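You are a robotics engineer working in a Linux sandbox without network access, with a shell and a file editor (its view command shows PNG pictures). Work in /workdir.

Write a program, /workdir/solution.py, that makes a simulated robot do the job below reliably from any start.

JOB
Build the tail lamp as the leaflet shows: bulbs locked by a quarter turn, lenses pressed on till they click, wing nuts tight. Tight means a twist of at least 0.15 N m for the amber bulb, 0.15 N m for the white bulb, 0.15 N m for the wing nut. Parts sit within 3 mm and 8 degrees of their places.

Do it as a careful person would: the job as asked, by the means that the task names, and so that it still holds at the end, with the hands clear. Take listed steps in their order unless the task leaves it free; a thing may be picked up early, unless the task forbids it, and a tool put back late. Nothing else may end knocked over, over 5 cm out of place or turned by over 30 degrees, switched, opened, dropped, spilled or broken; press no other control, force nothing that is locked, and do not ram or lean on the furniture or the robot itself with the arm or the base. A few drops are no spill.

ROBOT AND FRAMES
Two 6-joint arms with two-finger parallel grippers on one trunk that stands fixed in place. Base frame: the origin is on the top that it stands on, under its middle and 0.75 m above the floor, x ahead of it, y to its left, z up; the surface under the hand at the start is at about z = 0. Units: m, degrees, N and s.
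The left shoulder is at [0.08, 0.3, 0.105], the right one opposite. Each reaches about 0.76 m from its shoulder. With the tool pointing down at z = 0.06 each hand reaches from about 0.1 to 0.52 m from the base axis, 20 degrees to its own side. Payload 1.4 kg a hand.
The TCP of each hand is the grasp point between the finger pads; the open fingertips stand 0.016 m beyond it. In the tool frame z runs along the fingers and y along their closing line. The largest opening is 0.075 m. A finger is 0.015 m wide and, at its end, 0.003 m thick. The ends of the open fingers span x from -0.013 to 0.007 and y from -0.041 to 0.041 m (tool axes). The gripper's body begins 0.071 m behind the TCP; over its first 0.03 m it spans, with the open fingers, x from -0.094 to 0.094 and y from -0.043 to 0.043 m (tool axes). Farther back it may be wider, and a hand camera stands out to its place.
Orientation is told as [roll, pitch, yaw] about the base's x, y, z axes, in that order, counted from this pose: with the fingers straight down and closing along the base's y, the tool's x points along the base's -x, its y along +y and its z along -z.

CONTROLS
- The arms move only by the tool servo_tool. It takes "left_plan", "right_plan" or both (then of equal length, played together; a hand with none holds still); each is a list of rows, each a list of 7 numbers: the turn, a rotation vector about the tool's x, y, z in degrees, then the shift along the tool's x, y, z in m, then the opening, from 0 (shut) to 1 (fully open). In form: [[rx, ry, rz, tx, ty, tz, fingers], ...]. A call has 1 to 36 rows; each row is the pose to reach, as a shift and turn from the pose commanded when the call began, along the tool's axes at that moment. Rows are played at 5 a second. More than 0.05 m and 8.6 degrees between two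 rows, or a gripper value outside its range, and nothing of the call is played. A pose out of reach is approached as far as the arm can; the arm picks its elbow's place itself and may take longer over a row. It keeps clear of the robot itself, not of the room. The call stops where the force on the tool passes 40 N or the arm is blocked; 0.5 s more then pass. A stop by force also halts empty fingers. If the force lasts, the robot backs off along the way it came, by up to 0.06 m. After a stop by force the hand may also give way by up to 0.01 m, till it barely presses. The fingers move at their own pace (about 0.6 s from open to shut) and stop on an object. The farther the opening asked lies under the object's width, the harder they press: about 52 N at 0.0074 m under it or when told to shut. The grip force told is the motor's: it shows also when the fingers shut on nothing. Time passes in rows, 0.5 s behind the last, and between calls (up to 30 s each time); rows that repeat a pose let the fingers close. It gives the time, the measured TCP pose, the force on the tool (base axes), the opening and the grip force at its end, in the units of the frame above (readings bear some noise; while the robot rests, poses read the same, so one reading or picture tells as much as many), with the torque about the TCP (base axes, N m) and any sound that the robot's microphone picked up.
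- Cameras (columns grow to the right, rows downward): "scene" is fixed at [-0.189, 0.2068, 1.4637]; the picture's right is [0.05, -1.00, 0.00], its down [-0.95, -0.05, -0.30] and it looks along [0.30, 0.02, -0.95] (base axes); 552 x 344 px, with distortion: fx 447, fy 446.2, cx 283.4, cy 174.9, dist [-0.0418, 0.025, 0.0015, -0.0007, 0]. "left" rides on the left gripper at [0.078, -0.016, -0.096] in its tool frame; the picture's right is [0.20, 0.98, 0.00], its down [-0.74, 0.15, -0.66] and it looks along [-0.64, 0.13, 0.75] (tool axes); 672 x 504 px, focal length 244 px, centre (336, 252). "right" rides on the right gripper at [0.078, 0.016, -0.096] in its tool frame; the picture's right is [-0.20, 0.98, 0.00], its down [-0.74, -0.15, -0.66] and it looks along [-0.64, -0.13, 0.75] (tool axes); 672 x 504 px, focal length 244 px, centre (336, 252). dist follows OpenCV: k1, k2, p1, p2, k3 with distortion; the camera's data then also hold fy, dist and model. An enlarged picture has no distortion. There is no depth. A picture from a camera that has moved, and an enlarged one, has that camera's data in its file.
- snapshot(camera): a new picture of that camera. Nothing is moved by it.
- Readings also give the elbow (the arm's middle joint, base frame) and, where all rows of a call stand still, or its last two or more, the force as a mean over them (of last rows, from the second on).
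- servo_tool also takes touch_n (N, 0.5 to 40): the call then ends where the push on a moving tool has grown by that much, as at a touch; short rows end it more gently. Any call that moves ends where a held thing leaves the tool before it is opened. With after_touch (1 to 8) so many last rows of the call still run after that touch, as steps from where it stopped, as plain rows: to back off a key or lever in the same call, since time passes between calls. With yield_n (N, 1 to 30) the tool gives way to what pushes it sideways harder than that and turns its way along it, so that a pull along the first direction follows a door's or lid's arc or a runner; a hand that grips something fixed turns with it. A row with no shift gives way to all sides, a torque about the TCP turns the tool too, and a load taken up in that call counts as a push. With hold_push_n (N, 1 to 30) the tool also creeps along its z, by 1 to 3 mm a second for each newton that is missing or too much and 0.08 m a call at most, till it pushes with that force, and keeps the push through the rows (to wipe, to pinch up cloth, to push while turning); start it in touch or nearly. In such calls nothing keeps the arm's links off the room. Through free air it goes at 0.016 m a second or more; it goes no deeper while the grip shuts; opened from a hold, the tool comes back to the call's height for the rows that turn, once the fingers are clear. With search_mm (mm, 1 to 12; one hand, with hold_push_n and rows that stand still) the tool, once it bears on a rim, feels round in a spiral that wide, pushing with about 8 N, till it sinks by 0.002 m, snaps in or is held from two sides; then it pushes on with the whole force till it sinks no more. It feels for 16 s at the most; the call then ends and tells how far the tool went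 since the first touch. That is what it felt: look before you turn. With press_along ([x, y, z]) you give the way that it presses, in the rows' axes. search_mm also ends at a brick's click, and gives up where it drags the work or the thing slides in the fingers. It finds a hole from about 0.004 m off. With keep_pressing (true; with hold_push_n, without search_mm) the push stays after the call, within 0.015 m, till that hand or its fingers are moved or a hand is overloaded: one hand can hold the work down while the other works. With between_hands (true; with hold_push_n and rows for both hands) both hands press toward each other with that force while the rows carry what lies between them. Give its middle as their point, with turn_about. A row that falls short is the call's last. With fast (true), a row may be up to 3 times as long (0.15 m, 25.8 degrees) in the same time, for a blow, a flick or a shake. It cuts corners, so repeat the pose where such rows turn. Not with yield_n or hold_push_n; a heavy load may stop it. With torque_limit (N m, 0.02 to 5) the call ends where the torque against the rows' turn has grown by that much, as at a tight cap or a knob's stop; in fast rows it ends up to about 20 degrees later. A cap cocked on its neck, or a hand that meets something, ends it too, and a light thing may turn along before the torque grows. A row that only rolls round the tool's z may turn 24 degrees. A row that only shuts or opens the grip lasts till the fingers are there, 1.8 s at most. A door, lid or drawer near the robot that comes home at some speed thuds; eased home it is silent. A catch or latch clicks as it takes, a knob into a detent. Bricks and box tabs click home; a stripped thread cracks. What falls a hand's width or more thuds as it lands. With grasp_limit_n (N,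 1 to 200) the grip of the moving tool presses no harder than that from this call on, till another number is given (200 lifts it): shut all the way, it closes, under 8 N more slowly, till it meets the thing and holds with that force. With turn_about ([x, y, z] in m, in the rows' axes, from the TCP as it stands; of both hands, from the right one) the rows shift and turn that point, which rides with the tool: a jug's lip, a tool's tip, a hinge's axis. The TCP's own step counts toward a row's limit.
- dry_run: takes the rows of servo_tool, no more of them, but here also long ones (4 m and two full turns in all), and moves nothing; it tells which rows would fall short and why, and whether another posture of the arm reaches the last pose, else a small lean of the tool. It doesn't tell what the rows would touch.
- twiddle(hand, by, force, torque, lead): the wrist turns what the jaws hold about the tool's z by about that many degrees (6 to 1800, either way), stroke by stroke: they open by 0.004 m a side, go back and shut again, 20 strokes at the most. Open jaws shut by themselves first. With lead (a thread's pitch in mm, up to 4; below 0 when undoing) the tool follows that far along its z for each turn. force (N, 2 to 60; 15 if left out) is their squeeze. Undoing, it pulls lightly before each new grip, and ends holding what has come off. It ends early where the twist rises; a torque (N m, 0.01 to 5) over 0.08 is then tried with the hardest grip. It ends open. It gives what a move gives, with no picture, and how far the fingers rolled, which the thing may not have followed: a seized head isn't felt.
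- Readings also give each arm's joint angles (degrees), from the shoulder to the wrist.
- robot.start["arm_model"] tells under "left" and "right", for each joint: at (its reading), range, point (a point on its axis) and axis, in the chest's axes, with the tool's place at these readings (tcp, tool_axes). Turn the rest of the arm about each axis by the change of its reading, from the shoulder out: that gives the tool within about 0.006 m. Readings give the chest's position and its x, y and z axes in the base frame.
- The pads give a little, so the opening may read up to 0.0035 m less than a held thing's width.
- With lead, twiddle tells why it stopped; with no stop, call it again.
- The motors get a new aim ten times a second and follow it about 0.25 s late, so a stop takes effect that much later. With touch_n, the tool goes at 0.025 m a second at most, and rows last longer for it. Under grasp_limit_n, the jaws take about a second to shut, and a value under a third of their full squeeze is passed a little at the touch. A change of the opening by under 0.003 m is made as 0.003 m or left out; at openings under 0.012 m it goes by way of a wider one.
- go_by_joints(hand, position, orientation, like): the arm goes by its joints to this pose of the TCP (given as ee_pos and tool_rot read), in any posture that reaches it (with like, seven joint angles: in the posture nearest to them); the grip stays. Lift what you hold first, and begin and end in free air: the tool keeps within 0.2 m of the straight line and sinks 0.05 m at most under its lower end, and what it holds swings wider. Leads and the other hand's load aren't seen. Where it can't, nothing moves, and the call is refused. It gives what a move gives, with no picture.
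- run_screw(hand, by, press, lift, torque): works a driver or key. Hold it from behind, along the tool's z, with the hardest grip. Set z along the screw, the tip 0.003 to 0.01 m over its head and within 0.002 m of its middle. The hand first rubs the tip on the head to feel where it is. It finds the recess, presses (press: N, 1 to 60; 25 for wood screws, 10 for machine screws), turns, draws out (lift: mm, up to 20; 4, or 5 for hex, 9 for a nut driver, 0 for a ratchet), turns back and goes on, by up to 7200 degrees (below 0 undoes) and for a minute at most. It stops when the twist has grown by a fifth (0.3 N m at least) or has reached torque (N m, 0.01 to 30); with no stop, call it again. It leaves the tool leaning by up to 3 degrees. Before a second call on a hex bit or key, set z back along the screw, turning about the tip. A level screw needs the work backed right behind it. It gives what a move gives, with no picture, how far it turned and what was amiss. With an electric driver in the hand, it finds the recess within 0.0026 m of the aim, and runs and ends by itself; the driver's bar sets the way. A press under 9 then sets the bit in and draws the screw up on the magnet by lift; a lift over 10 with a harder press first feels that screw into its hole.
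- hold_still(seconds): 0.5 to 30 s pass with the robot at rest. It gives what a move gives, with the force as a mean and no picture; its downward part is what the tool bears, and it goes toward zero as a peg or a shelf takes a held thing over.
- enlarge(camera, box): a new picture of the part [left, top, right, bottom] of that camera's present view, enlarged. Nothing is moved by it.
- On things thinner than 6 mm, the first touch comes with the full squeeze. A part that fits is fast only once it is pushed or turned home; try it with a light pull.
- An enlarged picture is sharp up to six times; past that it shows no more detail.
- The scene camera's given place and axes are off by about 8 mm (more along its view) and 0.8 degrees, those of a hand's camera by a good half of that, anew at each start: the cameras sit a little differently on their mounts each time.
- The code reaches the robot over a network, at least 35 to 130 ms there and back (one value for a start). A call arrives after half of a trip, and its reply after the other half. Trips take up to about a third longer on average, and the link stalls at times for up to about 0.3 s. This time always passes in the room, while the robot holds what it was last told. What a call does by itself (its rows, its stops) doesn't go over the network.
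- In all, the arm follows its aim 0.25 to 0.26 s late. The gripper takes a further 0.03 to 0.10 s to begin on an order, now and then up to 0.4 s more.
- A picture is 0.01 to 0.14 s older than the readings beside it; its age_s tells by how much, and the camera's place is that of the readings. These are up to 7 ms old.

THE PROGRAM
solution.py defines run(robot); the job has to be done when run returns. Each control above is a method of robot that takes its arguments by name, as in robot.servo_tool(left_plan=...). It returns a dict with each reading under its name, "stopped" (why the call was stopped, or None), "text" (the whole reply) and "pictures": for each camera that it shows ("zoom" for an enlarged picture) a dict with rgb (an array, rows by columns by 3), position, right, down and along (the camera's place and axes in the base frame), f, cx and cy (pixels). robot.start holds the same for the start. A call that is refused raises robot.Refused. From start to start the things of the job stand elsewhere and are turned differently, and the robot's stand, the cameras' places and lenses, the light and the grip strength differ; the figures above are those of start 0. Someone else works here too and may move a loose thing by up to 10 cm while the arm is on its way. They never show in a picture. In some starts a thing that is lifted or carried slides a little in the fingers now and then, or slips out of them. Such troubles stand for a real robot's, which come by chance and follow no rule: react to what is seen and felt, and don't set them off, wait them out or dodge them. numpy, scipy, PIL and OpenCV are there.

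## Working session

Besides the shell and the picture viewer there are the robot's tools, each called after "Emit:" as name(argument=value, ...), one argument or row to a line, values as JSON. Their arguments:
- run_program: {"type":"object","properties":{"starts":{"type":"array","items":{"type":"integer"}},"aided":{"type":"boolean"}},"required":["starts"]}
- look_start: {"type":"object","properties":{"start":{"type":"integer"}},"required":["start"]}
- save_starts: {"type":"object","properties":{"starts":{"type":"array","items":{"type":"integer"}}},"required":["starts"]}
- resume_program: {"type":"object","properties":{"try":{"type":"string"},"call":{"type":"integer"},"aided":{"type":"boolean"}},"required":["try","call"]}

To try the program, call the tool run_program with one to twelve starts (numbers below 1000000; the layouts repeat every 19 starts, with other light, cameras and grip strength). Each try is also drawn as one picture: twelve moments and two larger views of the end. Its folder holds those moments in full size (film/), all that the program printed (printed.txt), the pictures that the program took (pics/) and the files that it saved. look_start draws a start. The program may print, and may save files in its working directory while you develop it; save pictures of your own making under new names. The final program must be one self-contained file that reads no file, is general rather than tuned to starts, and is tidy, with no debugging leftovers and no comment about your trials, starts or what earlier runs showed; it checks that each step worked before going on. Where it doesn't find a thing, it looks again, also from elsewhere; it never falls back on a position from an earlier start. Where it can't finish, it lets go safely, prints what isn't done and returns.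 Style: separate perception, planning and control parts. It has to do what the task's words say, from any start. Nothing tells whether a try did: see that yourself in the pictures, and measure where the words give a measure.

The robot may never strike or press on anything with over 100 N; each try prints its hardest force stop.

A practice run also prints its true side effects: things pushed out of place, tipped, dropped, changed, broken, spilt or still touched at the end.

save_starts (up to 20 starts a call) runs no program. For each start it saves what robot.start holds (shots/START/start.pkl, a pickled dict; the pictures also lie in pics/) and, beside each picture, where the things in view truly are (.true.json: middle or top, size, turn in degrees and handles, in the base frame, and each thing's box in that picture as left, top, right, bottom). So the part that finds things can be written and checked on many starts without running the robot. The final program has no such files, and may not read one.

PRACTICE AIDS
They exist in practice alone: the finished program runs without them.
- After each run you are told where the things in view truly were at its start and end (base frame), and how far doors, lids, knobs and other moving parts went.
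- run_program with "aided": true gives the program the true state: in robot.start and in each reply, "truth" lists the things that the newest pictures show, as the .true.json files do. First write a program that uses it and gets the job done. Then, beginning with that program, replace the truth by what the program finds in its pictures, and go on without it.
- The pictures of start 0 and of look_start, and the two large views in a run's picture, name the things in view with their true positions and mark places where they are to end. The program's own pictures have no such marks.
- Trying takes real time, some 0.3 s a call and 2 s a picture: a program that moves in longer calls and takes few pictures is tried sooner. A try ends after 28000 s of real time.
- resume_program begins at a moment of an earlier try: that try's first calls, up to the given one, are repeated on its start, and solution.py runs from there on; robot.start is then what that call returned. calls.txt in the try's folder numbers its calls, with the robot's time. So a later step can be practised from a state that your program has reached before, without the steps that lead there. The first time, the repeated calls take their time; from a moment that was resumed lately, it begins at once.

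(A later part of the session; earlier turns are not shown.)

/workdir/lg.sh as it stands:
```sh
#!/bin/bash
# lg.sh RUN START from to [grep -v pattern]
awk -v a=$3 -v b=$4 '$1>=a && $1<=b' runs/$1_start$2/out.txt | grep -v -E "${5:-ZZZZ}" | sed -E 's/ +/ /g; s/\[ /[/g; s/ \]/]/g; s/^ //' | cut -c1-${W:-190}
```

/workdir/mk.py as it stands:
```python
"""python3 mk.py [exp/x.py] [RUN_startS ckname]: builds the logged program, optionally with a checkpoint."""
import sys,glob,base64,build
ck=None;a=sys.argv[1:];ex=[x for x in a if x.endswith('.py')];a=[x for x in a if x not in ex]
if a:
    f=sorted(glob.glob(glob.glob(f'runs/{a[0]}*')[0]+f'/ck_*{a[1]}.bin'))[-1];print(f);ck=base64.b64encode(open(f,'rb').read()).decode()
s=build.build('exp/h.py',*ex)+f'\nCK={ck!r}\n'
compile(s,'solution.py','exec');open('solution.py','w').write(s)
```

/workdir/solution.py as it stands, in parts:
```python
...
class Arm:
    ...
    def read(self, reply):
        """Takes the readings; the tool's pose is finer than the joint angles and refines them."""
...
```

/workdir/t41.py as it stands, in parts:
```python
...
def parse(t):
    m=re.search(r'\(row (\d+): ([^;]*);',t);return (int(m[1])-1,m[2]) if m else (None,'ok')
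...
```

```bash
cd /workdir && cat src/n_hands.py && cat src/m_arm.py
```

```text
# ======================================================================================
# Control: going, taking and putting down
# ======================================================================================

class Hands:
    """The basic skills. One arm works at a time while the other is parked."""

    def __init__(self, arms, planner, eyes):
        self.arms, self.planner, self.eyes = arms, planner, eyes
        self.working, self.engaged = set(), None

    def engage(self, arm):
        """Makes sure of an arm's aim, which a stop of the other arm may have changed."""
        arm.aim_known &= arm is self.engaged
        self.engaged = arm
        arm.take_aim()

    def move(self, arm, goal):
        self.engage(arm)
        arm.correction = np.eye(4)
        arm.follow(self.planner.space(arm).path(arm.joints, goal), rest=2)

    def park(self, arm, other_goal):
        self.move(arm, self.planner.parking(arm, other_goal))
        self.working.discard(arm.side)

    def travel(self, arm, goal):
        other = self.planner.other(arm)
        if other.side in self.working or self.planner.elbow_room(arm, goal, other.joints) < 2 * Space.TRAVEL_GAP:
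            self.park(other, goal)
        self.working.add(arm.side)
        self.move(arm, goal)

    def reaches(self, arm, goal):
        """Travels to a goal if there is a free way; tells whether there was."""
        try:
            self.travel(arm, goal)
        except Blocked:
            return False
        return True

    def travel_to(self, arm, tool):
        arm.correction = np.eye(4)
        goal = arm.joints_for(tool)
        if not joint_room(arm.motor_angles(goal)) > 0:
            raise Trouble("the place is out of reach")
        self.travel(arm, goal)

    def look_at(self, arm, point, **options):
        """Brings the camera over a point; tells whether it could."""
        arm.correction = np.eye(4)
        return any(self.reaches(arm, joints) for joints in self.planner.outlooks(arm, point, **options)[:15:5])

    def sweep(self, arm, lean):
        """Swings the drawn-in hand round high over the table, looking to either side; yields at each halt."""
        self.engage(arm)
        outward = 1 if arm.side == "left" else -1
        for roll, swings in ((90, (-55, -25, 5, 35, 65, 95)), (-90, (70, 40, 10, -20, -50)), (0, (50,))):
            for swing in swings:
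                arm.follow([perch(outward * swing * DEG, 0.17, 0.195, lean, outward * roll * DEG)], 0.045, 8 * DEG)
                yield
        self.working.add(arm.side)

    def rise(self, arm, height):
        """Lifts the tool straight up; at the end of its reach, by the shoulder alone."""
        goal = shifted(arm.tool, EZ * height)
        if np.isnan(arm.joints_for(goal)).any():
            self.sink(arm, -height, np.zeros(3))
        else:
            arm.glide(goal)

    def close_on(self, arm, part, grasp, squeeze):
        arm.grip(0, squeeze)
        if not grasp.width - 4.5 * MM < arm.width < grasp.width + 2.5 * MM:
            width = arm.width
            arm.grip(grasp.opening)
            raise Trouble(f"the fingers closed to {width / MM:.0f} mm on the {part.kind.name}")

    def come_down(self, arm, part, tool, opening, hover=Planner.HOVER):
        """Brings the fingers down to a pose beside a part, measuring the part once more on the way.

        Fingertips that drag cannot be centred, so they go the last of the way to the table afterwards.
        """
        beside, arm.opening = inv(part.pose) @ tool, opening
        self.travel_to(arm, shifted(tool, EZ * hover))
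        arm.glide(shifted(tool, EZ * (hover - Planner.LIFT)), rest=2)
        if not self.eyes.measure(arm, self.eyes.close_up(arm, part), part, 1.5 * MM, 1.5 * DEG):
            raise Trouble(f"the {part.kind.name} is not where it was")
        goal, balls = part.pose @ beside, gripper_balls(opening)
        spare = max(0, 3.5 * MM - (apply(goal, balls[:, :3])[:, 2] - balls[:, 3]).min())
        goal = shifted(goal, EZ * spare)
        arm.glide(goal, 0.006)
        arm.settle(goal, tolerance=1.0 * MM, height=1.0 * MM, heading=1.5 * DEG, tries=4)
        if norm((arm.tool - goal)[:3, 3]) > 3.5 * MM:
            raise Trouble(f"the fingers did not get down beside the {part.kind.name}")
        if spare > 1.5 * MM:
            self.sink(arm, spare + (arm.tool - goal)[2, 3] + 2.5 * MM, EZ * FINGERTIP)

    def take(self, hop):
        """Grips a part and lifts it."""
        arm, part, grasp = hop.arm, hop.part, hop.grasp
        twin = inv(part.pose) @ hop.source
        self.come_down(arm, part, hop.start, grasp.opening)
        self.close_on(arm, part, grasp, part.kind.squeeze)
        held, meant = inv(arm.tool) @ part.pose @ twin, inv(grasp.tool)
        held[:3, :3] = rot(EY * rotvec(held[:3, :3] @ meant[:3, :3].T)[1]) @ meant[:3, :3]
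        held[1, 3] = meant[1, 3]
        arm.load = Load(part, grasp, hop.source, held, held, arm.width)
        self.rise(arm, Planner.HOVER)

    def shove(self, shove):
        arm, part = shove.arm, shove.part
        self.come_down(arm, part, shove.start, 0.0, shove.hover)
        arm.glide(shifted(arm.tool, shove.along * (shove.run_up + Shove.RUN)), 0.006, free=False)
        part.pose = shifted(part.pose, shove.along * Shove.RUN)
        arm.glide(shifted(arm.tool, shove.along * -0.01), 0.006)
        self.rise(arm, shove.hover)

    def let_go(self, arm, opening):
        load = arm.load
        load.part.pose = arm.tool @ load.pose
        arm.grip(opening)
        arm.load = None

    def sink(self, arm, depth, point):
        """Lowers the tool by the shoulder alone, which does not sway it. Gives how far it went."""
        before = apply(arm.tool, point)[2]
        arm.follow([arm.joints + np.eye(6)[1] * depth / -arm.jacobian(point)[5, 1]], 0.003, rest=2, free=False)
        return before - apply(arm.tool, point)[2]

    def push(self, arm, force, point, seconds=1.0):
        """Builds up a downward push at a point that rides with the tool."""
        load = arm.jacobian(point)[5] * -force / Arm.STIFFNESS
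        aim = arm.motor_angles(arm.joints) + load
        aim[1] += arm.friction[1][1]
        arm.steer(aim, 0.012, rest=int(seconds * 5))

    def put_down(self, arm, target):
        """Sets the load on the table; one that is to right itself is drawn toward the upright."""
        load = arm.load
        self.travel_to(arm, shifted(target @ inv(load.pose), EZ * Planner.HOVER))
        self.eyes.measure_load(arm)
        arm.glide(shifted(target @ inv(load.pose), EZ * 0.003), 0.008)
        self.sink(arm, 0.005, load.pose[:3, 3])
        if Kind.teeters(target):
            arm.glide(shifted(arm.tool, target[:3, 2] * (-0.01, -0.01, -0.001)), 0.006, free=False)
        arm.relax()
        self.let_go(arm, load.grasp.opening)
        load.part.pose = load.part.kind.settled(pose((*load.part.pose[:2, 3], target[2, 3]), target[:3, :3]))
        self.rise(arm, Planner.HOVER)

    def back_off(self, arm):
        """After a step has failed: takes the push off, lifts the hand clear and gives the part that it has lost."""
        self.engage(arm)
        load, lost = arm.load, None
        if load:
            arm.grip(0, load.part.kind.squeeze)
            if abs(arm.width - load.width) > 3 * MM:
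                self.let_go(arm, load.grasp.opening)
                lost = load.part
        arm.relax()
        if not arm.load and arm.opening < arm.width - 2 * MM:
            arm.grip(arm.width + 8 * MM)
        for bias in (1, 1, 0.002, 0.002, 0.002):
            space, outward = self.planner.space(arm), unit((arm.tool - arm.foot)[:3, 3] * (1, 1, 0))
            tools = np.array([shifted(arm.tool, 0.015 * unit(EZ + aside * outward)) for aside in (0, 1, -1)])
            q = np.nan_to_num(arm.joints_for(tools))
            merits = np.where((space.room(q) > 0) & (space.leeway(q) > 0), space.gaps(q) + (bias, 0, 0), -1)
            if space.gaps(arm.joints[None])[0] < Space.TRAVEL_GAP and merits.max() > -1:
                arm.glide(tools[merits.argmax()])
        return lost


# ======================================================================================
# Control: one soft arm
# ======================================================================================

class Interrupted(Trouble):
    """The robot ended a move early."""


class Arm:
    """Moves an arm in true joint angles.

    The robot is only told shifts, so the aim of the motors is kept here. A joint rests short of its aim by
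    its friction; that slack is learnt and added to every move. A force is made by aiming beyond the contact.
    """

    STIFFNESS = np.array([80.0, 80.0, 80.0, 17.0, 17.0, 17.0])
    FRICTION = np.array([0.6, 1.3, 1.0, 0.8, 0.7, 0.8]) * DEG
    TAP_GAIN = np.array([0.42, 0.6, 0.6, 0.42, 0.42, 0.42])
    EASE, HELD_UP = 0.25 * DEG, 4 * DEG

    def __init__(self, robot, side, calibration):
        self.robot, self.side, self.calibration = robot, side, calibration
        self.friction = {way: self.FRICTION.copy() for way in (-1, 1)}
        self.opening = FULL_OPENING
        self.correction = np.eye(4)
        self.load, self.snapped = None, False
        self.read(robot.start)
        self.aim, self.aim_known = self.reading.copy(), False

    # ---- state

    def read(self, reply):
        """Takes the readings; the tool's pose is finer than the joint angles and refines them."""
        angles = np.delete(reply[self.side + "_joint angles"], 2)
        q = (angles - JOINT_ZERO) * JOINT_SIGN[self.side] * DEG
        tool = pose(np.subtract(reply[self.side + "_ee_pos"], self.calibration.feet[self.side]),
                    Rotation.from_euler("xyz", reply[self.side + "_tool_rot"], degrees=True).as_matrix() @ TOOL_DOWN)
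        scale = np.array([1, 1, 1, 10, 10, 10])
        J, error = jacobian(q) * scale[:, None], difference(tool, chain(q)[0]) * scale
        self.reading = q + np.linalg.solve(J.T @ J + np.eye(6), J.T @ error)
        self.width = reply[self.side + "_width"]
        self.force = np.array(reply[self.side + "_ft_force"])
        self.torque = np.array(reply[self.side + "_torque"])
        self.snapped |= "snap" in reply.get("text", "").partition("heard")[2]

    @property
    def foot(self):
        return self.correction @ self.calibration.foot(self.side)

    @property
    def joints(self):
        return self.calibration.true_joints(self.side, self.reading, self.aim)

    @property
    def tool(self):
        return self.foot @ chain(self.joints)[0]

    @property
    def slack(self):
        return self.aim - self.motor_angles(self.joints)

    def motor_angles(self, q):
        return q - self.calibration.joint_error(self.side, q)

    def joints_for(self, tools):
        return solve_chain(inv(self.foot) @ tools)

    def jacobian(self, point=None):
        return np.kron(np.eye(2), self.foot[:3, :3]) @ jacobian(self.joints, point)

    # ---- aims

    def take_aim(self):
        """Sets the motors' aim to a known one, where the arm stands."""
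        if self.aim_known:
            return
        aim = np.clip(self.reading, JOINT_LOW + DEG, JOINT_HIGH - DEG)
        tool = chain(aim)[0]
        try:
            self.read(self.robot.go_by_joints(
                hand=self.side, position=(tool[:3, 3] + self.calibration.feet[self.side]).tolist(),
                orientation=Rotation.from_matrix(tool[:3, :3] @ TOOL_DOWN).as_euler("xyz", degrees=True).tolist()))
            self.aim, self.aim_known = aim, True
        except self.robot.Refused:
            pass

    def rows_through(self, aims, pace, turn):
        """The aims of the rows that lead through these aims, easing in and out."""
        corners = np.vstack([self.aim, aims])
        fine = np.vstack([corners[:1]] + [np.linspace(a, b, 9)[1:] for a, b in zip(corners, corners[1:])])
        T = chain(fine)[0]
        turned = norm(rotvec(T[1:, :3, :3] @ T[:-1, :3, :3].transpose(0, 2, 1)))
        moved = np.maximum(norm(np.diff(T[:, :3, 3], axis=0)), 0.2 * np.abs(np.diff(fine, axis=0)).max(1))
        run = np.r_[0, np.cumsum(np.maximum(moved / pace, turned / turn) + 1e-9)]
        count = int(np.ceil(run[-1])) + (run[-1] > 2)
        steps = np.ones(count)
        steps[[0, -1]] = 0.5
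        at = np.cumsum(steps) / steps.sum() * run[-1]
        return np.stack([np.interp(at, run, column) for column in fine.T], 1)

    def play(self, rows, **options):
        """Plays one row for each aim."""
        rows = np.clip(rows, JOINT_LOW + 0.3 * DEG, JOINT_HIGH - 0.3 * DEG)
        for first in range(0, len(rows), 20):
            part = rows[first:first + 20]
            steps = inv(chain(self.aim)[0]) @ chain(part)[0]
            plan = np.c_[rotvec(steps) / DEG, steps[:, :3, 3], np.full(len(part), self.opening / FULL_OPENING)]
            try:
                reply = self.robot.servo_tool(**{self.side + "_plan": plan.tolist()}, **options)
            except self.robot.Refused as refusal:
                raise Trouble(str(refusal)) from refusal
            self.read(reply)
            self.aim = np.array(part[-1])
            if reply["stopped"] or "out of reach" in reply["text"]:
                self.aim, self.aim_known = self.reading.copy(), False
                raise Interrupted(reply["stopped"]) if reply["stopped"] else Trouble("the arm could not follow")

    def steer(self, aims, pace=0.03, turn=7 * DEG, rest=1, **options):
        rows = self.rows_through(np.atleast_2d(aims), pace, turn)
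        self.play(np.vstack([rows] + [rows[-1]] * rest), **options)

    def grip(self, opening, force=200):
        self.opening = float(np.clip(opening, 0, FULL_OPENING))
        self.play([self.aim] * 3, grasp_limit_n=force)

    def relax(self):
        """Takes all push off the joints."""
        self.steer(self.motor_angles(self.joints), pace=0.012)

    # ---- moves

    def friction_toward(self, way):
        return np.where(way > 0, self.friction[1], -self.friction[-1])

    def learn_friction(self, way, moved):
        slack = self.slack
        for sign in (-1, 1):
            usable = (way == sign) & (moved * sign > 0.1 * DEG) & (slack * sign > 0.2 * DEG) & (slack * sign < 2.4 * DEG)
            self.friction[sign][usable] += 0.6 * (slack * sign - self.friction[sign])[usable]

    def follow(self, path, pace=0.03, turn=7 * DEG, rest=1, free=True, **options):
        """Moves through the joint angles of a path, leading each joint by its friction.

        A move through free air also tells that friction, and must not end held up by something.
        """
        start = anchor = last = self.joints
        slack, way, aims = self.slack, np.zeros(6), []
        for q in path:
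            going = np.abs(q - anchor) > 0.15 * DEG
            turning = going & (np.sign(q - anchor) != way)
            way, anchor = np.where(going, np.sign(q - anchor), way), np.where(going, q, anchor)
            if turning.any():
                start = np.where(turning, last, start)
                slack = np.where(turning, self.friction_toward(way), slack)
                aims.append(self.motor_angles(last) + np.where(turning, 0.8, 1) * slack)
            aims.append(self.motor_angles(q) + slack)
            last = q
        self.steer(aims, pace, turn, rest, **options)
        if free and self.aim_known:
            if np.abs(self.slack).max() > self.HELD_UP:
                raise Trouble(f"the {self.side} hand met something")
            self.learn_friction(way, self.joints - start)

    def line_to(self, goal, step=0.006):
        """Joint angles along the straight way of the tool to a pose."""
        start = self.tool
        change = difference(goal, start)
        count = int(max(norm(change[3:]) / step, norm(change[:3]) / (4 * DEG))) + 1
        path = self.joints_for(np.array([nudged(start, change * k / count) for k in range(1, count + 1)]))
        if np.isnan(path).any() or np.abs(np.diff(np.vstack([self.joints, path]), axis=0)).max() > 25 * DEG:
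            raise Trouble("the way is out of reach")
        return path

    def glide(self, goal, pace=0.012, **options):
        self.follow(self.line_to(goal), pace, **options)

    def tap(self, change, extra=0.0):
        """Turns joints by less than they would slip by themselves, with one short pulse; it leaves them at ease."""
        way = np.sign(change)
        ease = np.clip(np.where(way != 0, way, self.aim - self.reading), -self.EASE, self.EASE)
        pulse = (1.35 * self.friction_toward(way) + way * extra + change / self.TAP_GAIN - ease) * (way != 0)
        step = jacobian(self.reading) @ pulse
        pulse /= max(1, norm(step[:3]) / (7 * DEG), norm(step[3:]) / 0.04)
        self.play(self.reading + ease + np.outer((0, 1, 0), pulse))

    def settle(self, goal, point=(0, 0, 0), tolerance=0.4 * MM, height=1.2 * MM, heading=1.0 * DEG, tries=10):
        """Brings a point that rides with the tool to where it lies when the tool is at the goal.

        The heavy joints make coarser steps, so the wrist makes up for what they leave over.
        """
        scale = np.array([1 / (2 * DEG), 1 / (2 * DEG), 1 / heading, 1 / tolerance, 1 / tolerance, 1 / height])
        extra = np.zeros((6, 2))
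        for attempt in range(tries + 1):
            error = difference(goal @ pose(point), self.tool @ pose(point)) * scale
            there = max(norm(error[3:5]), np.abs(error).max()) < 1
            if attempt == tries or (there and np.abs(self.aim - self.reading).max() < 2 * self.EASE):
                return there
            J, change = self.jacobian(point) * scale[:, None], np.zeros(6)
            for joints in () if there else ([3, 4, 5], [1, 3, 4, 5], [1, 2, 3, 4, 5], [0, 1, 2, 3, 4, 5]):
                change[joints] = np.linalg.lstsq(J[:, joints], error, rcond=None)[0]
                if np.abs(error - J @ change).max() < 0.7:
                    break
            if np.abs(change).max() > 25 * DEG:
                raise Trouble("the arm is far from where it should be")
            if np.abs(change).max() > 1.3 * DEG:
                self.follow([self.joints + change], 0.006)
                continue
            change[np.abs(change * norm(J.T)) < 0.3] = 0
            before, slot = self.joints, (np.arange(6), (change > 0).astype(int))
            self.tap(change, extra[slot])
            short = np.abs(change) - np.sign(change) * (self.joints - before)
            extra[slot] = np.clip(extra[slot] + 0.7 * short / self.TAP_GAIN, -0.8 * DEG, 1.5 * DEG)
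```

```bash
cd /workdir && timeout 500 python3 t82.py 0 60 | tail -8; python3 mk.py && python3 -c "import ast;ast.parse(open('solution.py').read())" && wc -l solution.py
```

```text
31 L 10 wing nut [  69. -178.] lSHOVE lSHOVE r10 l0 
46 L 9 wing nut [219. 290.] lSHOVE lSHOVE l16 r8 l0 
59 L 14 amber lens [ 142. -254.] rSHOVE l3 l1 
cases 58
2926 solution.py
```

Emit:
run_program(
  starts=[111,112,114,115,116,117,122,141,160,179],
)

```text
start 111: the program ran to its end; ended at 1873 s after 1153 calls; force stops 0; side effects: none; picture: runs/056_start111/film.png
truly, at the start (base frame, m): lens seal middle [0.455, -0.005, 0.014], turned -90.0 degrees; reflector middle [0.326, 0.099, 0.007], turned -63.0 degrees; reflector middle [0.219, -0.048, 0.007], turned -99.0 degrees; reflector middle [0.146, -0.012, 0.007], turned 31.0 degrees; wire guard middle [0.464, -0.269, 0.032], turned -91.0 degrees; white bulb middle [0.431, 0.292, 0.011], turned 30.0 degrees; white bulb middle [0.522, 0.195, 0.011], turned 18.0 degrees; amber lens middle [0.217, -0.477, 0.026], turned -94.0 degrees; red lens middle [0.387, -0.345, 0.026], turned -69.0 degrees; white lens middle [0.202, -0.322, 0.026], turned 1.0 degrees; wing nut middle [0.245, -0.265, 0.007], turned 178.0 degrees; wing nut middle [0.231, -0.14, 0.007], turned 124.0 degrees; tail lamp leaflet middle [0.603, -0.168, 0.133], turned -90.0 degrees; slider block middle [0.42, -0.645, 0.009], turned -90.0 degrees; slider block middle [0.36, -0.645, 0.009], turned -90.0 degrees
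truly, at the end (base frame, m): wire guard middle [0.33, -0.119, 0.064], turned -90.0 degrees; amber lens middle [0.33, -0.058, 0.061], turned -90.0 degrees; red lens middle [0.33, -0.12, 0.061], turned 0.0 degrees; white lens middle [0.33, -0.182, 0.061], turned 0.0 degrees; wing nut middle [0.33, -0.246, 0.044], turned -88.0 degrees; wing nut middle [0.33, 0.006, 0.044], turned -134.0 degrees; cross pin middle [0.281, -0.645, 0.015], turned -90.0 degrees; slider block middle [0.36, -0.645, 0.009], turned -90.0 degrees; rubber boot middle [0.28, -0.75, 0.025], turned -90.0 degrees; slider block middle [0.42, -0.645, 0.009], turned -90.0 degrees; boot band middle [0.4, -0.745, 0.005], turned -90.0 degrees
BUILT

start 112: the program ran to its end; ended at 1883 s after 1131 calls; force stops 0; side effects: none; picture: runs/056_start112/film.png
truly, at the start (base frame, m): lens seal middle [0.455, 0.095, 0.014], turned -90.0 degrees; reflector middle [0.127, -0.094, 0.007], turned -162.0 degrees; reflector middle [0.479, 0.256, 0.007], turned -113.0 degrees; reflector middle [0.141, -0.012, 0.007], turned 15.0 degrees; wire guard middle [0.435, -0.196, 0.032], turned -86.0 degrees; amber bulb middle [0.243, 0.372, 0.011], turned 152.0 degrees; white bulb middle [0.322, 0.373, 0.011], turned 46.0 degrees; white bulb middle [0.398, 0.233, 0.011], turned -179.0 degrees; amber lens middle [0.305, -0.319, 0.026], turned -134.0 degrees; red lens middle [0.317, -0.466, 0.026], turned -62.0 degrees; white lens middle [0.194, -0.177, 0.026], turned -82.0 degrees; wing nut middle [0.254, -0.049, 0.009], turned -77.0 degrees; wing nut middle [0.209, -0.054, 0.007], turned 27.0 degrees; slider block middle [0.42, -0.545, 0.009], turned -90.0 degrees; slider block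 middle [0.36, -0.545, 0.009], turned -90.0 degrees; cross pin middle [0.281, -0.545, 0.015], turned -90.0 degrees
truly, at the end (base frame, m): wire guard middle [0.33, -0.02, 0.064], turned -90.0 degrees; amber lens middle [0.33, 0.042, 0.061], turned 0.0 degrees; red lens middle [0.33, -0.02, 0.061], turned 90.0 degrees; white lens middle [0.33, -0.082, 0.061], turned 0.0 degrees; wing nut middle [0.33, 0.106, 0.044], turned 43.0 degrees; wing nut middle [0.33, -0.146, 0.044], turned -84.0 degrees; cross pin middle [0.281, -0.545, 0.015], turned -90.0 degrees; rubber boot middle [0.28, -0.65, 0.025], turned -90.0 degrees; slider block middle [0.36, -0.545, 0.009], turned -90.0 degrees; slider block middle [0.42, -0.545, 0.009], turned -90.0 degrees; boot band middle [0.4, -0.645, 0.005], turned -90.0 degrees; pressure plate middle [0.265, 0.845, 0.01], turned -90.0 degrees
BUILT

start 114: the program ran to its end; ended at 1752 s after 1085 calls; force stops 0; side effects: none; picture: runs/056_start114/film.png
truly, at the start (base frame, m): lens seal middle [0.455, 0.395, 0.014], turned -90.0 degrees; reflector middle [0.351, 0.49, 0.007], turned -100.0 degrees; reflector middle [0.21, 0.266, 0.007], turned 179.0 degrees; wire guard middle [0.451, 0.079, 0.032], turned -80.0 degrees; amber bulb middle [0.094, 0.636, 0.011], turned 148.0 degrees; white bulb middle [0.311, 0.694, 0.011], turned 123.0 degrees; white bulb middle [0.43, 0.61, 0.011], turned 125.0 degrees; amber lens middle [0.164, 0.014, 0.026], turned 111.0 degrees; red lens middle [0.268, -0.103, 0.026], turned -57.0 degrees; white lens middle [0.278, 0.065, 0.026], turned -52.0 degrees; wing nut middle [0.231, 0.211, 0.007], turned -154.0 degrees; slider block middle [0.42, -0.245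, 0.009], turned -90.0 degrees; boot band middle [0.4, -0.345, 0.005], turned -90.0 degrees; slider block middle [0.36, -0.245, 0.009], turned -90.0 degrees; rubber boot middle [0.28, -0.35, 0.025], turned -90.0 degrees; tail lamp leaflet middle [0.61, 0.248, 0.133], turned -89.0 degrees
truly, at the end (base frame, m): wire guard middle [0.33, 0.28, 0.064], turned -90.0 degrees; amber lens middle [0.33, 0.342, 0.061], turned -180.0 degrees; red lens middle [0.33, 0.28, 0.061], turned -90.0 degrees; white lens middle [0.33, 0.218, 0.061], turned -90.0 degrees; wing nut middle [0.33, 0.154, 0.044], turned 84.0 degrees; rubber boot middle [0.28, -0.35, 0.025], turned -90.0 degrees; striped drive cup middle [0.37, -0.695, 0.04], turned -90.0 degrees; boot band middle [0.4, -0.345, 0.005], turned -90.0 degrees; cross pin middle [0.281, -0.245, 0.015], turned -90.0 degrees; stub bearing middle [0.275, -0.79, 0.006], turned -90.0 degrees; slider block middle [0.36, -0.245, 0.009], turned -90.0 degrees; slider block middle [0.42, -0.245, 0.009], turned -90.0 degrees; drive shaft leaflet middle [0.619, -0.52, 0.133], turned -90.0 degrees
BUILT

start 115: the program ran to its end; ended at 1916 s after 1206 calls; force stops 0; side effects: none; picture: runs/056_start115/film.png
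truly, at the start (base frame, m): lens seal middle [0.455, 0.095, 0.014], turned -90.0 degrees; reflector middle [0.107, -0.056, 0.007], turned -63.0 degrees; reflector middle [0.322, 0.381, 0.007], turned -118.0 degrees; reflector middle [0.207, 0.032, 0.007], turned 110.0 degrees; wire guard middle [0.421, -0.21, 0.032], turned -101.0 degrees; amber bulb middle [0.274, 0.275, 0.027], turned -90.0 degrees; white bulb middle [0.221, 0.199, 0.011], turned -161.0 degrees; white bulb middle [0.494, 0.259, 0.011], turned 89.0 degrees; amber lens middle [0.162, -0.299, 0.026], turned 66.0 degrees; red lens middle [0.433, -0.43, 0.026], turned 43.0 degrees; white lens middle [0.314, -0.313, 0.026], turned 123.0 degrees; wing nut middle [0.067, -0.141, 0.007], turned -7.0 degrees; slider block middle [0.42, -0.545, 0.009], turned -90.0 degrees; slider block middle [0.36, -0.545, 0.009], turned -90.0 degrees; tail lamp leaflet middle [0.599, -0.089, 0.133], turned -90.0 degrees; boot band middle [0.4, -0.645, 0.005], turned -90.0 degrees
truly, at the end (base frame, m): wire guard middle [0.33, -0.019, 0.064], turned -90.0 degrees; amber lens middle [0.33, 0.042, 0.061], turned 180.0 degrees; red lens middle [0.33, -0.02, 0.061], turned 180.0 degrees; white lens middle [0.33, -0.082, 0.061], turned 180.0 degrees; wing nut middle [0.33, 0.106, 0.044], turned -132.0 degrees; wing nut middle [0.33, -0.146, 0.044], turned -99.0 degrees; cross pin middle [0.281, -0.545, 0.015], turned -90.0 degrees; rubber boot middle [0.28, -0.65, 0.025], turned -90.0 degrees; slider block middle [0.36, -0.545, 0.009], turned -90.0 degrees; slider block middle [0.42, -0.545, 0.009], turned -90.0 degrees; boot band middle [0.4, -0.645, 0.005], turned -90.0 degrees; pressure plate middle [0.265,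 0.845, 0.01], turned -90.0 degrees
BUILT

start 116: the program ran to its end; ended at 1959 s after 1230 calls; force stops 0; side effects: none; picture: runs/056_start116/film.png
truly, at the start (base frame, m): lens seal middle [0.455, 0.095, 0.014], turned -90.0 degrees; reflector middle [0.472, 0.294, 0.007], turned -152.0 degrees; reflector middle [0.219, 0.032, 0.007], turned -160.0 degrees; reflector middle [0.382, 0.165, 0.007], turned 124.0 degrees; wire guard middle [0.344, -0.043, 0.032], turned 176.0 degrees; amber bulb middle [0.174, 0.108, 0.011], turned -84.0 degrees; white bulb middle [0.336, 0.311, 0.011], turned 62.0 degrees; white bulb middle [0.295, 0.225, 0.011], turned 157.0 degrees; amber lens middle [0.177, -0.285, 0.026], turned 30.0 degrees; red lens middle [0.414, -0.324, 0.026], turned 3.0 degrees; white lens middle [0.301, -0.213, 0.026], turned 164.0 degrees; wing nut middle [0.203, -0.115, 0.007], turned -90.0 degrees; wing nut middle [0.153, -0.144, 0.007], turned 166.0 degrees; slider block middle [0.42, -0.545, 0.009], turned -90.0 degrees; slider block middle [0.36, -0.545, 0.009], turned -90.0 degrees; tail lamp leaflet middle [0.61, -0.009, 0.133], turned -88.0 degrees
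truly, at the end (base frame, m): wire guard middle [0.33, -0.019, 0.064], turned 90.0 degrees; amber lens middle [0.33, 0.042, 0.061], turned 90.0 degrees; red lens middle [0.33, -0.02, 0.061], turned 90.0 degrees; white lens middle [0.33, -0.082, 0.061], turned -90.0 degrees; wing nut middle [0.33, -0.146, 0.044], turned -88.0 degrees; wing nut middle [0.33, 0.106, 0.044], turned -132.0 degrees; cross pin middle [0.281, -0.545, 0.015], turned -90.0 degrees; rubber boot middle [0.28, -0.65, 0.025], turned -90.0 degrees; slider block middle [0.36, -0.545, 0.009], turned -90.0 degrees; slider block middle [0.42, -0.545, 0.009], turned -90.0 degrees; boot band middle [0.4, -0.645, 0.005], turned -90.0 degrees; pressure plate middle [0.265, 0.845, 0.01], turned -90.0 degrees
BUILT

start 117: the program ran to its end; ended at 2187 s after 1416 calls; force stops 0; side effects: none; picture: runs/056_start117/film.png
truly, at the start (base frame, m): lens seal middle [0.455, 0.195, 0.014], turned -90.0 degrees; reflector middle [0.219, 0.283, 0.007], turned -137.0 degrees; reflector middle [0.386, 0.279, 0.007], turned 99.0 degrees; reflector middle [0.129, 0.121, 0.007], turned 43.0 degrees; wire guard middle [0.451, -0.15, 0.032], turned -106.0 degrees; amber bulb middle [0.252, 0.2, 0.011], turned -54.0 degrees; white bulb middle [0.387, 0.466, 0.011], turned 152.0 degrees; white bulb middle [0.549, 0.4, 0.011], turned 8.0 degrees; amber lens middle [0.144, -0.147, 0.026], turned 53.0 degrees; red lens middle [0.304, -0.352, 0.026], turned -9.0 degrees; white lens middle [0.255, -0.115, 0.026], turned -152.0 degrees; wing nut middle [0.209, 0.096, 0.007], turned 154.0 degrees; wing nut middle [0.126, -0.029, 0.007], turned 169.0 degrees; slider block middle [0.42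, -0.445, 0.009], turned -90.0 degrees; slider block middle [0.36, -0.445, 0.009], turned -90.0 degrees; cross pin middle [0.281, -0.445, 0.015], turned -90.0 degrees
truly, at the end (base frame, m): lens seal middle [0.329, 0.081, 0.034], turned -90.0 degrees; wire guard middle [0.33, 0.079, 0.064], turned 90.0 degrees; amber lens middle [0.33, 0.142, 0.061], turned 90.0 degrees; red lens middle [0.33, 0.08, 0.061], turned 90.0 degrees; white lens middle [0.33, 0.018, 0.061], turned 180.0 degrees; wing nut middle [0.33, -0.046, 0.044], turned 15.0 degrees; rubber boot middle [0.28, -0.55, 0.025], turned -90.0 degrees; cross pin middle [0.281, -0.445, 0.015], turned -90.0 degrees; slider block middle [0.36, -0.445, 0.009], turned -90.0 degrees; boot band middle [0.4, -0.545, 0.005], turned -90.0 degrees; slider block middle [0.42, -0.445, 0.009], turned -90.0 degrees
BUILT

start 122: the program ran to its end; ended at 2099 s after 1242 calls; force stops 0; side effects: none; picture: runs/056_start122/film.png
truly, at the start (base frame, m): lens seal middle [0.455, 0.095, 0.014], turned -90.0 degrees; reflector middle [0.436, 0.363, 0.007], turned 153.0 degrees; reflector middle [0.214, 0.102, 0.007], turned -19.0 degrees; reflector middle [0.216, -0.015, 0.007], turned 85.0 degrees; wire guard middle [0.43, -0.166, 0.032], turned -86.0 degrees; amber bulb middle [0.125, 0.237, 0.011], turned 166.0 degrees; white bulb middle [0.288, 0.33, 0.011], turned 77.0 degrees; white bulb middle [0.37, 0.239, 0.011], turned 92.0 degrees; amber lens middle [0.213, -0.44, 0.026], turned 136.0 degrees; red lens middle [0.407, -0.361, 0.026], turned -158.0 degrees; white lens middle [0.319, -0.26, 0.026], turned -32.0 degrees; wing nut middle [0.157, -0.087, 0.007], turned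 -161.0 degrees; wing nut middle [0.238, -0.072, 0.007], turned 19.0 degrees; slider block middle [0.42, -0.545, 0.009], turned -90.0 degrees; slider block middle [0.36, -0.545, 0.009], turned -90.0 degrees; cross pin middle [0.281, -0.545, 0.015], turned -90.0 degrees
truly, at the end (base frame, m): wire guard middle [0.33, -0.019, 0.064], turned -90.0 degrees; amber lens middle [0.33, 0.042, 0.061], turned -90.0 degrees; red lens middle [0.33, -0.02, 0.061], turned -90.0 degrees; white lens middle [0.33, -0.082, 0.061], turned 90.0 degrees; wing nut middle [0.33, 0.106, 0.044], turned -135.0 degrees; wing nut middle [0.33, -0.146, 0.044], turned 98.0 degrees; cross pin middle [0.281, -0.545, 0.015], turned -90.0 degrees; rubber boot middle [0.28, -0.65, 0.025], turned -90.0 degrees; slider block middle [0.36, -0.545, 0.009], turned -90.0 degrees; slider block middle [0.42, -0.545, 0.009], turned -90.0 degrees; boot band middle [0.4, -0.645, 0.005], turned -90.0 degrees; pressure plate middle [0.265, 0.845, 0.01], turned -90.0 degrees
BUILT

start 141: the program ran to its end; ended at 2031 s after 1240 calls; force stops 0; side effects: none; picture: runs/056_start141/film.png
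truly, at the start (base frame, m): lens seal middle [0.455, 0.095, 0.014], turned -90.0 degrees; reflector middle [0.436, 0.363, 0.007], turned 153.0 degrees; reflector middle [0.214, 0.102, 0.007], turned -19.0 degrees; reflector middle [0.216, -0.015, 0.007], turned 85.0 degrees; wire guard middle [0.43, -0.166, 0.032], turned -86.0 degrees; amber bulb middle [0.125, 0.237, 0.011], turned 166.0 degrees; white bulb middle [0.288, 0.33, 0.011], turned 77.0 degrees; white bulb middle [0.37, 0.239, 0.011], turned 92.0 degrees; amber lens middle [0.213, -0.44, 0.026], turned 136.0 degrees; red lens middle [0.407, -0.361, 0.026], turned -158.0 degrees; white lens middle [0.319, -0.26, 0.026], turned -32.0 degrees; wing nut middle [0.157, -0.087, 0.007], turned -161.0 degrees; wing nut middle [0.238, -0.072, 0.007], turned 19.0 degrees; slider block middle [0.42, -0.545, 0.009], turned -90.0 degrees; slider block middle [0.36, -0.545, 0.009], turned -90.0 degrees; cross pin middle [0.281, -0.545, 0.015], turned -90.0 degrees
truly, at the end (base frame, m): lens seal middle [0.329, -0.02, 0.034], turned -90.0 degrees; wire guard middle [0.329, -0.02, 0.064], turned -90.0 degrees; amber lens middle [0.33, 0.042, 0.061], turned -90.0 degrees; red lens middle [0.33, -0.02, 0.061], turned -90.0 degrees; white lens middle [0.33, -0.082, 0.061], turned 90.0 degrees; wing nut middle [0.33, 0.106, 0.044], turned -135.0 degrees; wing nut middle [0.33, -0.146, 0.044], turned -80.0 degrees; cross pin middle [0.281, -0.545, 0.015], turned -90.0 degrees; rubber boot middle [0.28, -0.65, 0.025], turned -90.0 degrees; slider block middle [0.36, -0.545, 0.009], turned -90.0 degrees; slider block middle [0.42, -0.545, 0.009], turned -90.0 degrees; boot band middle [0.4, -0.645, 0.005], turned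 -90.0 degrees
BUILT

start 160: the program ran to its end; ended at 2071 s after 1267 calls; force stops 0; side effects: none; picture: runs/056_start160/film.png
truly, at the start (base frame, m): lens seal middle [0.455, 0.095, 0.014], turned -90.0 degrees; reflector middle [0.436, 0.363, 0.007], turned 153.0 degrees; reflector middle [0.214, 0.102, 0.007], turned -19.0 degrees; reflector middle [0.216, -0.015, 0.007], turned 85.0 degrees; wire guard middle [0.43, -0.166, 0.032], turned -86.0 degrees; amber bulb middle [0.125, 0.237, 0.011], turned 166.0 degrees; white bulb middle [0.288, 0.33, 0.011], turned 77.0 degrees; white bulb middle [0.37, 0.239, 0.011], turned 92.0 degrees; amber lens middle [0.213, -0.44, 0.026], turned 136.0 degrees; red lens middle [0.407, -0.361, 0.026], turned -158.0 degrees; white lens middle [0.319, -0.26, 0.026], turned -32.0 degrees; wing nut middle [0.157, -0.087, 0.007], turned -161.0 degrees; wing nut middle [0.238, -0.072, 0.007], turned 19.0 degrees; slider block middle [0.42, -0.545, 0.009], turned -90.0 degrees; slider block middle [0.36, -0.545, 0.009], turned -90.0 degrees; cross pin middle [0.281, -0.545, 0.015], turned -90.0 degrees
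truly, at the end (base frame, m): wire guard middle [0.33, -0.019, 0.064], turned -90.0 degrees; amber lens middle [0.33, 0.042, 0.061], turned -90.0 degrees; red lens middle [0.33, -0.02, 0.061], turned -90.0 degrees; white lens middle [0.33, -0.082, 0.061], turned 90.0 degrees; wing nut middle [0.33, 0.106, 0.044], turned -134.0 degrees; wing nut middle [0.33, -0.146, 0.044], turned -84.0 degrees; cross pin middle [0.281, -0.545, 0.015], turned -90.0 degrees; rubber boot middle [0.28, -0.65, 0.025], turned -90.0 degrees; slider block middle [0.36, -0.545, 0.009], turned -90.0 degrees; slider block middle [0.42, -0.545, 0.009], turned -90.0 degrees; boot band middle [0.4, -0.645, 0.005], turned -90.0 degrees; pressure plate middle [0.265, 0.845, 0.01], turned -90.0 degrees
BUILT

start 179: the program ran to its end; ended at 2149 s after 1319 calls; force stops 0; side effects: none; picture: runs/056_start179/film.png
truly, at the start (base frame, m): lens seal middle [0.455, 0.095, 0.014], turned -90.0 degrees; reflector middle [0.436, 0.363, 0.007], turned 153.0 degrees; reflector middle [0.214, 0.102, 0.007], turned -19.0 degrees; reflector middle [0.216, -0.015, 0.007], turned 85.0 degrees; wire guard middle [0.43, -0.166, 0.032], turned -86.0 degrees; white bulb middle [0.288, 0.33, 0.011], turned 77.0 degrees; white bulb middle [0.37, 0.239, 0.011], turned 92.0 degrees; amber lens middle [0.213, -0.44, 0.026], turned 136.0 degrees; red lens middle [0.407, -0.361, 0.026], turned -158.0 degrees; white lens middle [0.319, -0.26, 0.026], turned -32.0 degrees; wing nut middle [0.157, -0.087, 0.007], turned -161.0 degrees; slider block middle [0.42, -0.545, 0.009], turned -90.0 degrees; slider block middle [0.36, -0.545, 0.009], turned -90.0 degrees; cross pin middle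 [0.281, -0.545, 0.015], turned -90.0 degrees; tail lamp leaflet middle [0.601, 0.062, 0.133], turned -91.0 degrees; boot band middle [0.4, -0.645, 0.005], turned -90.0 degrees
truly, at the end (base frame, m): wire guard middle [0.33, -0.019, 0.064], turned -90.0 degrees; amber lens middle [0.33, 0.042, 0.061], turned -90.0 degrees; red lens middle [0.33, -0.02, 0.061], turned -90.0 degrees; white lens middle [0.33, -0.082, 0.061], turned 90.0 degrees; wing nut middle [0.33, 0.106, 0.044], turned -136.0 degrees; wing nut middle [0.33, -0.146, 0.044], turned -83.0 degrees; cross pin middle [0.281, -0.545, 0.015], turned -90.0 degrees; rubber boot middle [0.28, -0.65, 0.025], turned -90.0 degrees; slider block middle [0.36, -0.545, 0.009], turned -90.0 degrees; slider block middle [0.42, -0.545, 0.009], turned -90.0 degrees; boot band middle [0.4, -0.645, 0.005], turned -90.0 degrees; pressure plate middle [0.265, 0.845, 0.01], turned -90.0 degrees
BUILT
```

```bash
cd /workdir && python3 sm.py 056 | cut -c1-220 | head -80
```

```text
111(L16) END 1153 1872.8s rss339 real1658
112(L17) [12@852] 859search wing nut[-12 END 1131 1883.2s rss354 real1698
114(L0) [11@546] 748:close_on:the fingers closed to 2 mm on the wing nut END 1085 1752.2s rss375 real1583
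115(L1) [7@459] 459shove 482shove [9@588] 618peck [12@928] 935shove 946search wing nut[-23 END 1206 1916.1s rss350 real1704
116(L2) [1@157] 167:come_down:the reflector is not where it was 175search reflector[-1 [2@209] 215search reflector[ 5 [9@638] 664peck 678peck END 1230 1958.8s rss349 real1751
117(L3) [12@894] 974peck 998peck 1014peck 1028peck 1046peck 1065peck 1078peck 1098peck 1122peck 1144peck 1146:perform:the wing nut would not go in END 1416 2187.2s rss360 real1935
122(L8) [4@274] 274shove 275<<servo_tool left hand out of reach, approached as far as the arm can: row 15 (row 15: the arm would meet the 275:come_down:the arm could not follow 280shove [8@559] 562search guard[ 102 - [12
141(L8) [4@296] 296shove 297<<servo_tool left hand out of reach, approached as far as the arm can: row 16 (row 16: the arm would meet the 297:come_down:the arm could not follow 301shove [8@569] 572search guard[ 101 - [9@
160(L8) [4@254] 254shove 255<<servo_tool left hand out of reach, approached as far as the arm can: row 16 (row 16: the arm would meet the 255:come_down:the arm could not follow 258shove 271search amber bulb[- [9@602] 628
179(L8) [4@269] 269shove 270<<servo_tool left hand out of reach, approached as far as the arm can: row 16 (row 16: the arm would meet the 270:come_down:the arm could not follow 272shove 285search amber bulb[- [7@543] 548
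```

View /workdir/runs/056_start122/film.png

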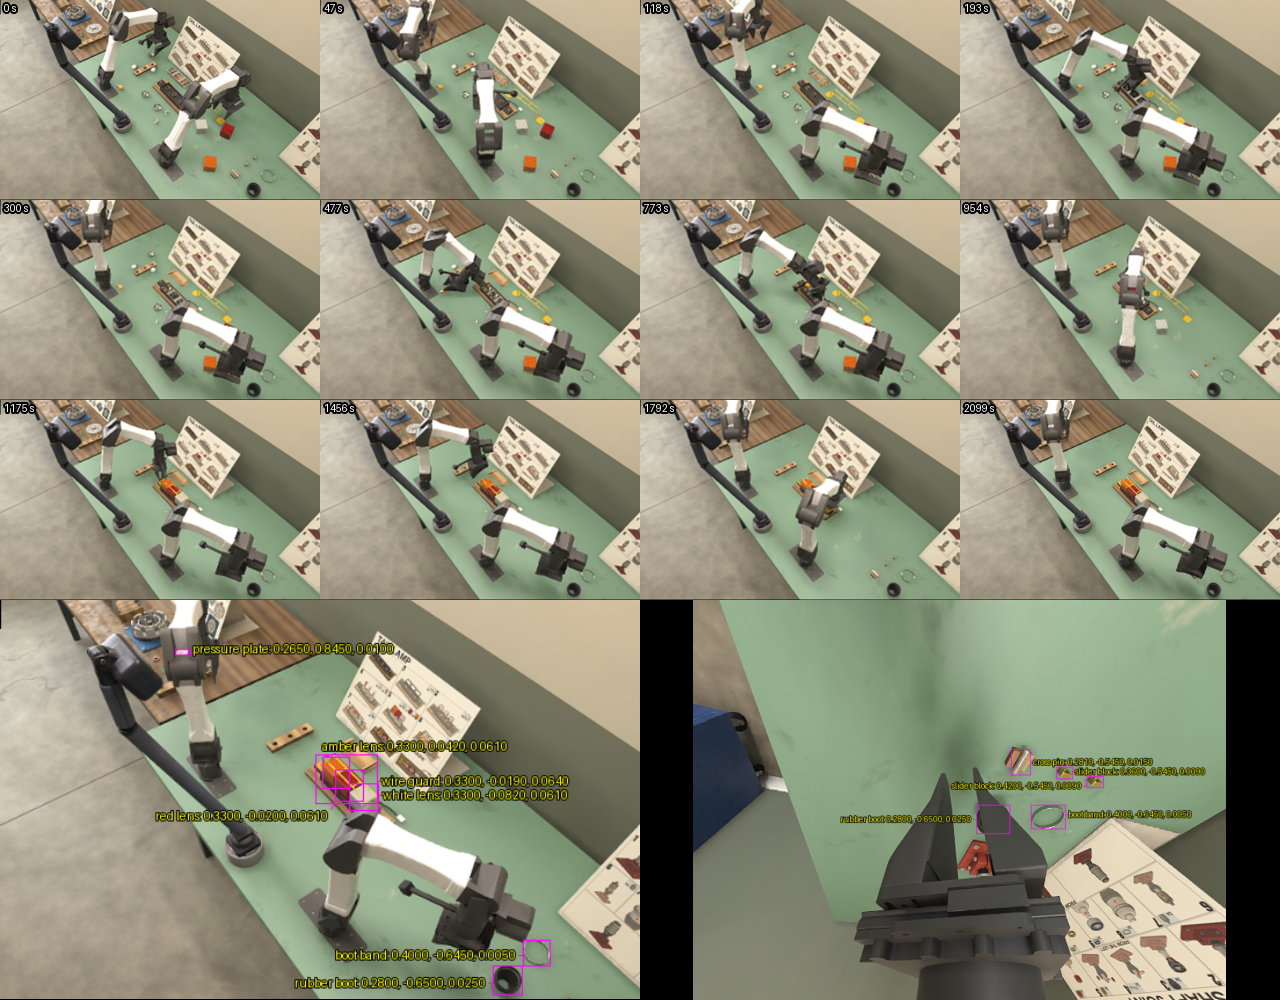

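```bash
cd /workdir && grep -h "would meet" runs/056_start1{22,41}/out.txt | cut -c1-500; W=200 ./lg.sh 056 122 268 300 'zzzz' | head -60
```

```text
 275  427.2    << servo_tool left hand out of reach, approached as far as the arm can: row 15 (row 15: the arm would meet the robot's body; short by 0.004 m and 1.0 degrees)
 297  438.5    << servo_tool left hand out of reach, approached as far as the arm can: row 16 (row 16: the arm would meet the robot's body; short by 0.017 m and 4.0 degrees)
268 403.4 push left 3 . 0.4 -> None
268 403.4 ST push l tcp [-2.3 -59.7 60.5] w 44.8 slack [-0.1 1.4 0.5 0.4 -0.1 0.] F [-1.4 2.2 1.3] T [-0.01 0.05 0.] load [0.4 0.4 -45.1 0. -62. 37.3] raw 41.9 rawtcp 64.9
268 403.4 goes_in left reflector y-0.062 . -> True
268 403.4 ST goes_in l tcp [-2.3 -59.7 60.5] w 44.8 slack [-0.1 1.4 0.5 0.4 -0.1 0.] F [-1.4 2.2 1.3] T [-0.01 0.05 0.] load [0.4 0.4 -45.1 0. -62. 37.3] raw 41.9 rawtcp 64.9
272 409.4 >> fasten reflector[0 -62 39] reflector y-0.062
273 409.4 fit housing 504 0.91 [-0.11 -0.03 0.03 0.23 0. -0.36]
274 409.4 fit reflector 589 0.71 [-0.04 -0.05 0. 0.01 -0.55 0.07]
274 409.4 inspect left reflector[0 -62 39] 0.0015 -> [-0. -0.1 -45.1 0. -62.6 32.1]
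274 409.4 CHECKPOINT seat4 rss 352
274 409.4 >> fill amber bulb y0.062
274 409.4 next_move -> SHOVE amber bulb[-204 260 11] left [-0. -1. 0.] q [-14. 0. 143. 67. 7. -46.]
274 409.4 >> examine amber bulb[-204 260 11] left SHOVE amber bulb[-204 260 11] left [-0. -1. 0.] q [-14. 0. 143. 67. 7. -46.]
274 409.4 next_move -> SHOVE amber bulb[-204 260 11] left [-0. -1. 0.] q [-14. 0. 142. 68. 7. -46.]
274 409.4 >> perform SHOVE amber bulb[-204 260 11] left [-0. -1. 0.] q [-14. 0. 142. 68. 7. -46.] amber bulb y0.062
275 427.2 << servo_tool left hand out of reach, approached as far as the arm can: row 15 (row 15: the arm would meet the robot's body; short by 0.004 m and 1.0 degrees)
275 427.2 !! come_down the arm could not follow
275 427.2 !! shove the arm could not follow
275 427.2 !! perform the arm could not follow
275 427.2 >> recover amber bulb y0.062
280 433.3 back_off left -> None
280 433.3 ST back_off l tcp [-163.1 277.5 103.9] w 0.0 slack [-0.5 0.4 -1.1 1.1 0. -0.8] F [-3. 1.5 -1.8] T [-0.04 -0.09 -0.04]
280 433.3 next_move -> SHOVE amber bulb[-204 260 11] left [-0. -1. 0.] q [-14. 0. 142. 68. 7. -46.]
280 433.3 >> examine amber bulb[-204 260 11] left SHOVE amber bulb[-204 260 11] left [-0. -1. 0.] q [-14. 0. 142. 68. 7. -46.]
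280 433.3 next_move -> SHOVE amber bulb[-204 260 11] left [-0. -1. 0.] q [-14. 0. 142. 68. 7. -46.]
280 433.3 >> perform SHOVE amber bulb[-204 260 11] left [-0. -1. 0.] q [-14. 0. 142. 68. 7. -46.] amber bulb y0.062
283 450.6 fit amber_bulb 165 0.82 [-0.13 -0. 1.57 -0.5 -1.59 0.17]
285 454.2 settle [42.4 -150.1 -29.1 -198.8 289.2 19.4] -> True
286 457.1 sink left 0.00465 . -> 0.0007997
286 457.1 ST sink l tcp [-199.1 289.9 18.5] w 0.0 slack [0.5 1.5 2. -1.1 -0.4 -0.2] F [5.1 -0.1 12.] T [0.15 -0.19 -0.1]
286 457.1 come_down left amber bulb[-205 259 11] [40.4 -150.8 -29.6 -197.5 290.6 17.9] 0 0.04266 -> None
286 457.1 ST come_down l tcp [-199.1 289.9 18.5] w 0.0 slack [0.5 1.5 2. -1.1 -0.4 -0.2] F [5.1 -0.1 12.] T [0.15 -0.19 -0.1]
289 464.8 shove SHOVE amber bulb[-205 211 11] left [-0. -1. 0.] q [-13. 0. 142. 68. 7. -46.] -> None
289 464.8 ST shove l tcp [-197.7 240.2 63.3] w 0.0 slack [0.3 -0.7 -0.8 0.9 0.7 0.6] F [-0.1 -0.8 -3.8] T [-0.09 -0.05 0.07]
289 464.8 next_move -> HOP amber bulb[-205 211 11] left g9 final=True cost 1.6 to [0. 0. -45. 0. 62. 38.] q [-66. 14. 127. 68. 2. 6.]
289 464.8 >> examine amber bulb[-205 211 11] left HOP amber bulb[-205 211 11] left g9 final=True cost 1.6 to [0. 0. -45. 0. 62. 38.] q [-66. 14. 127. 68. 2. 6.]
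292 472.5 fit housing 45 0.89 [0.1 0.03 -0. -0.21 0.44 -0.15]
292 472.5 fit amber_bulb 29 0.76 [0. 0. 14.95 2.71 7.96 0.]
292 472.5 review . . -> ()
293 472.5 fit amber_bulb 148 0.79 [0.01 -0.01 25.72 -2.45 -2.9 0.08]
293 472.5 next_move -> HOP amber bulb[-205 216 11] left g7 final=True cost 1.6 to [0. 0. -45. 0. 62. 38.] q [-44. 20. 125. 71. -8. -9.]
293 472.5 >> perform HOP amber bulb[-205 216 11] left g7 final=True cost 1.6 to [0. 0. -45. 0. 62. 38.] q [-44. 20. 125. 71. -8. -9.] amber bulb y0.062
296 478.4 fit amber_bulb 149 0.72 [0.04 0.04 0.4 0.05 0.65 -0.81]
298 481.9 settle [-39.8 -139.3 -12.9 -193.3 209.3 20.3] -> True
298 481.9 come_down left amber bulb[-205 216 11] [-40.3 -139.2 -13.1 -193.4 208.6 20.3] 0.042 -> None
298 481.9 ST come_down l tcp [-192.8 209.1 20.6] w 42.2 slack [0.3 0.3 0.2 0. -0.1 0.3] F [-0.7 -0.2 0.6] T [0.03 0.01 0.01]
299 484.2 close_on left amber bulb[-205 216 11] . 25 -> None
299 484.2 ST close_on l tcp [-192.7 209.1 20.4] w 24.1 slack [0.3 0.3 0.2 0.1 -0.1 0.3] F [-0.5 0.7 1.6] T [0.03 0.04 0.01]
```

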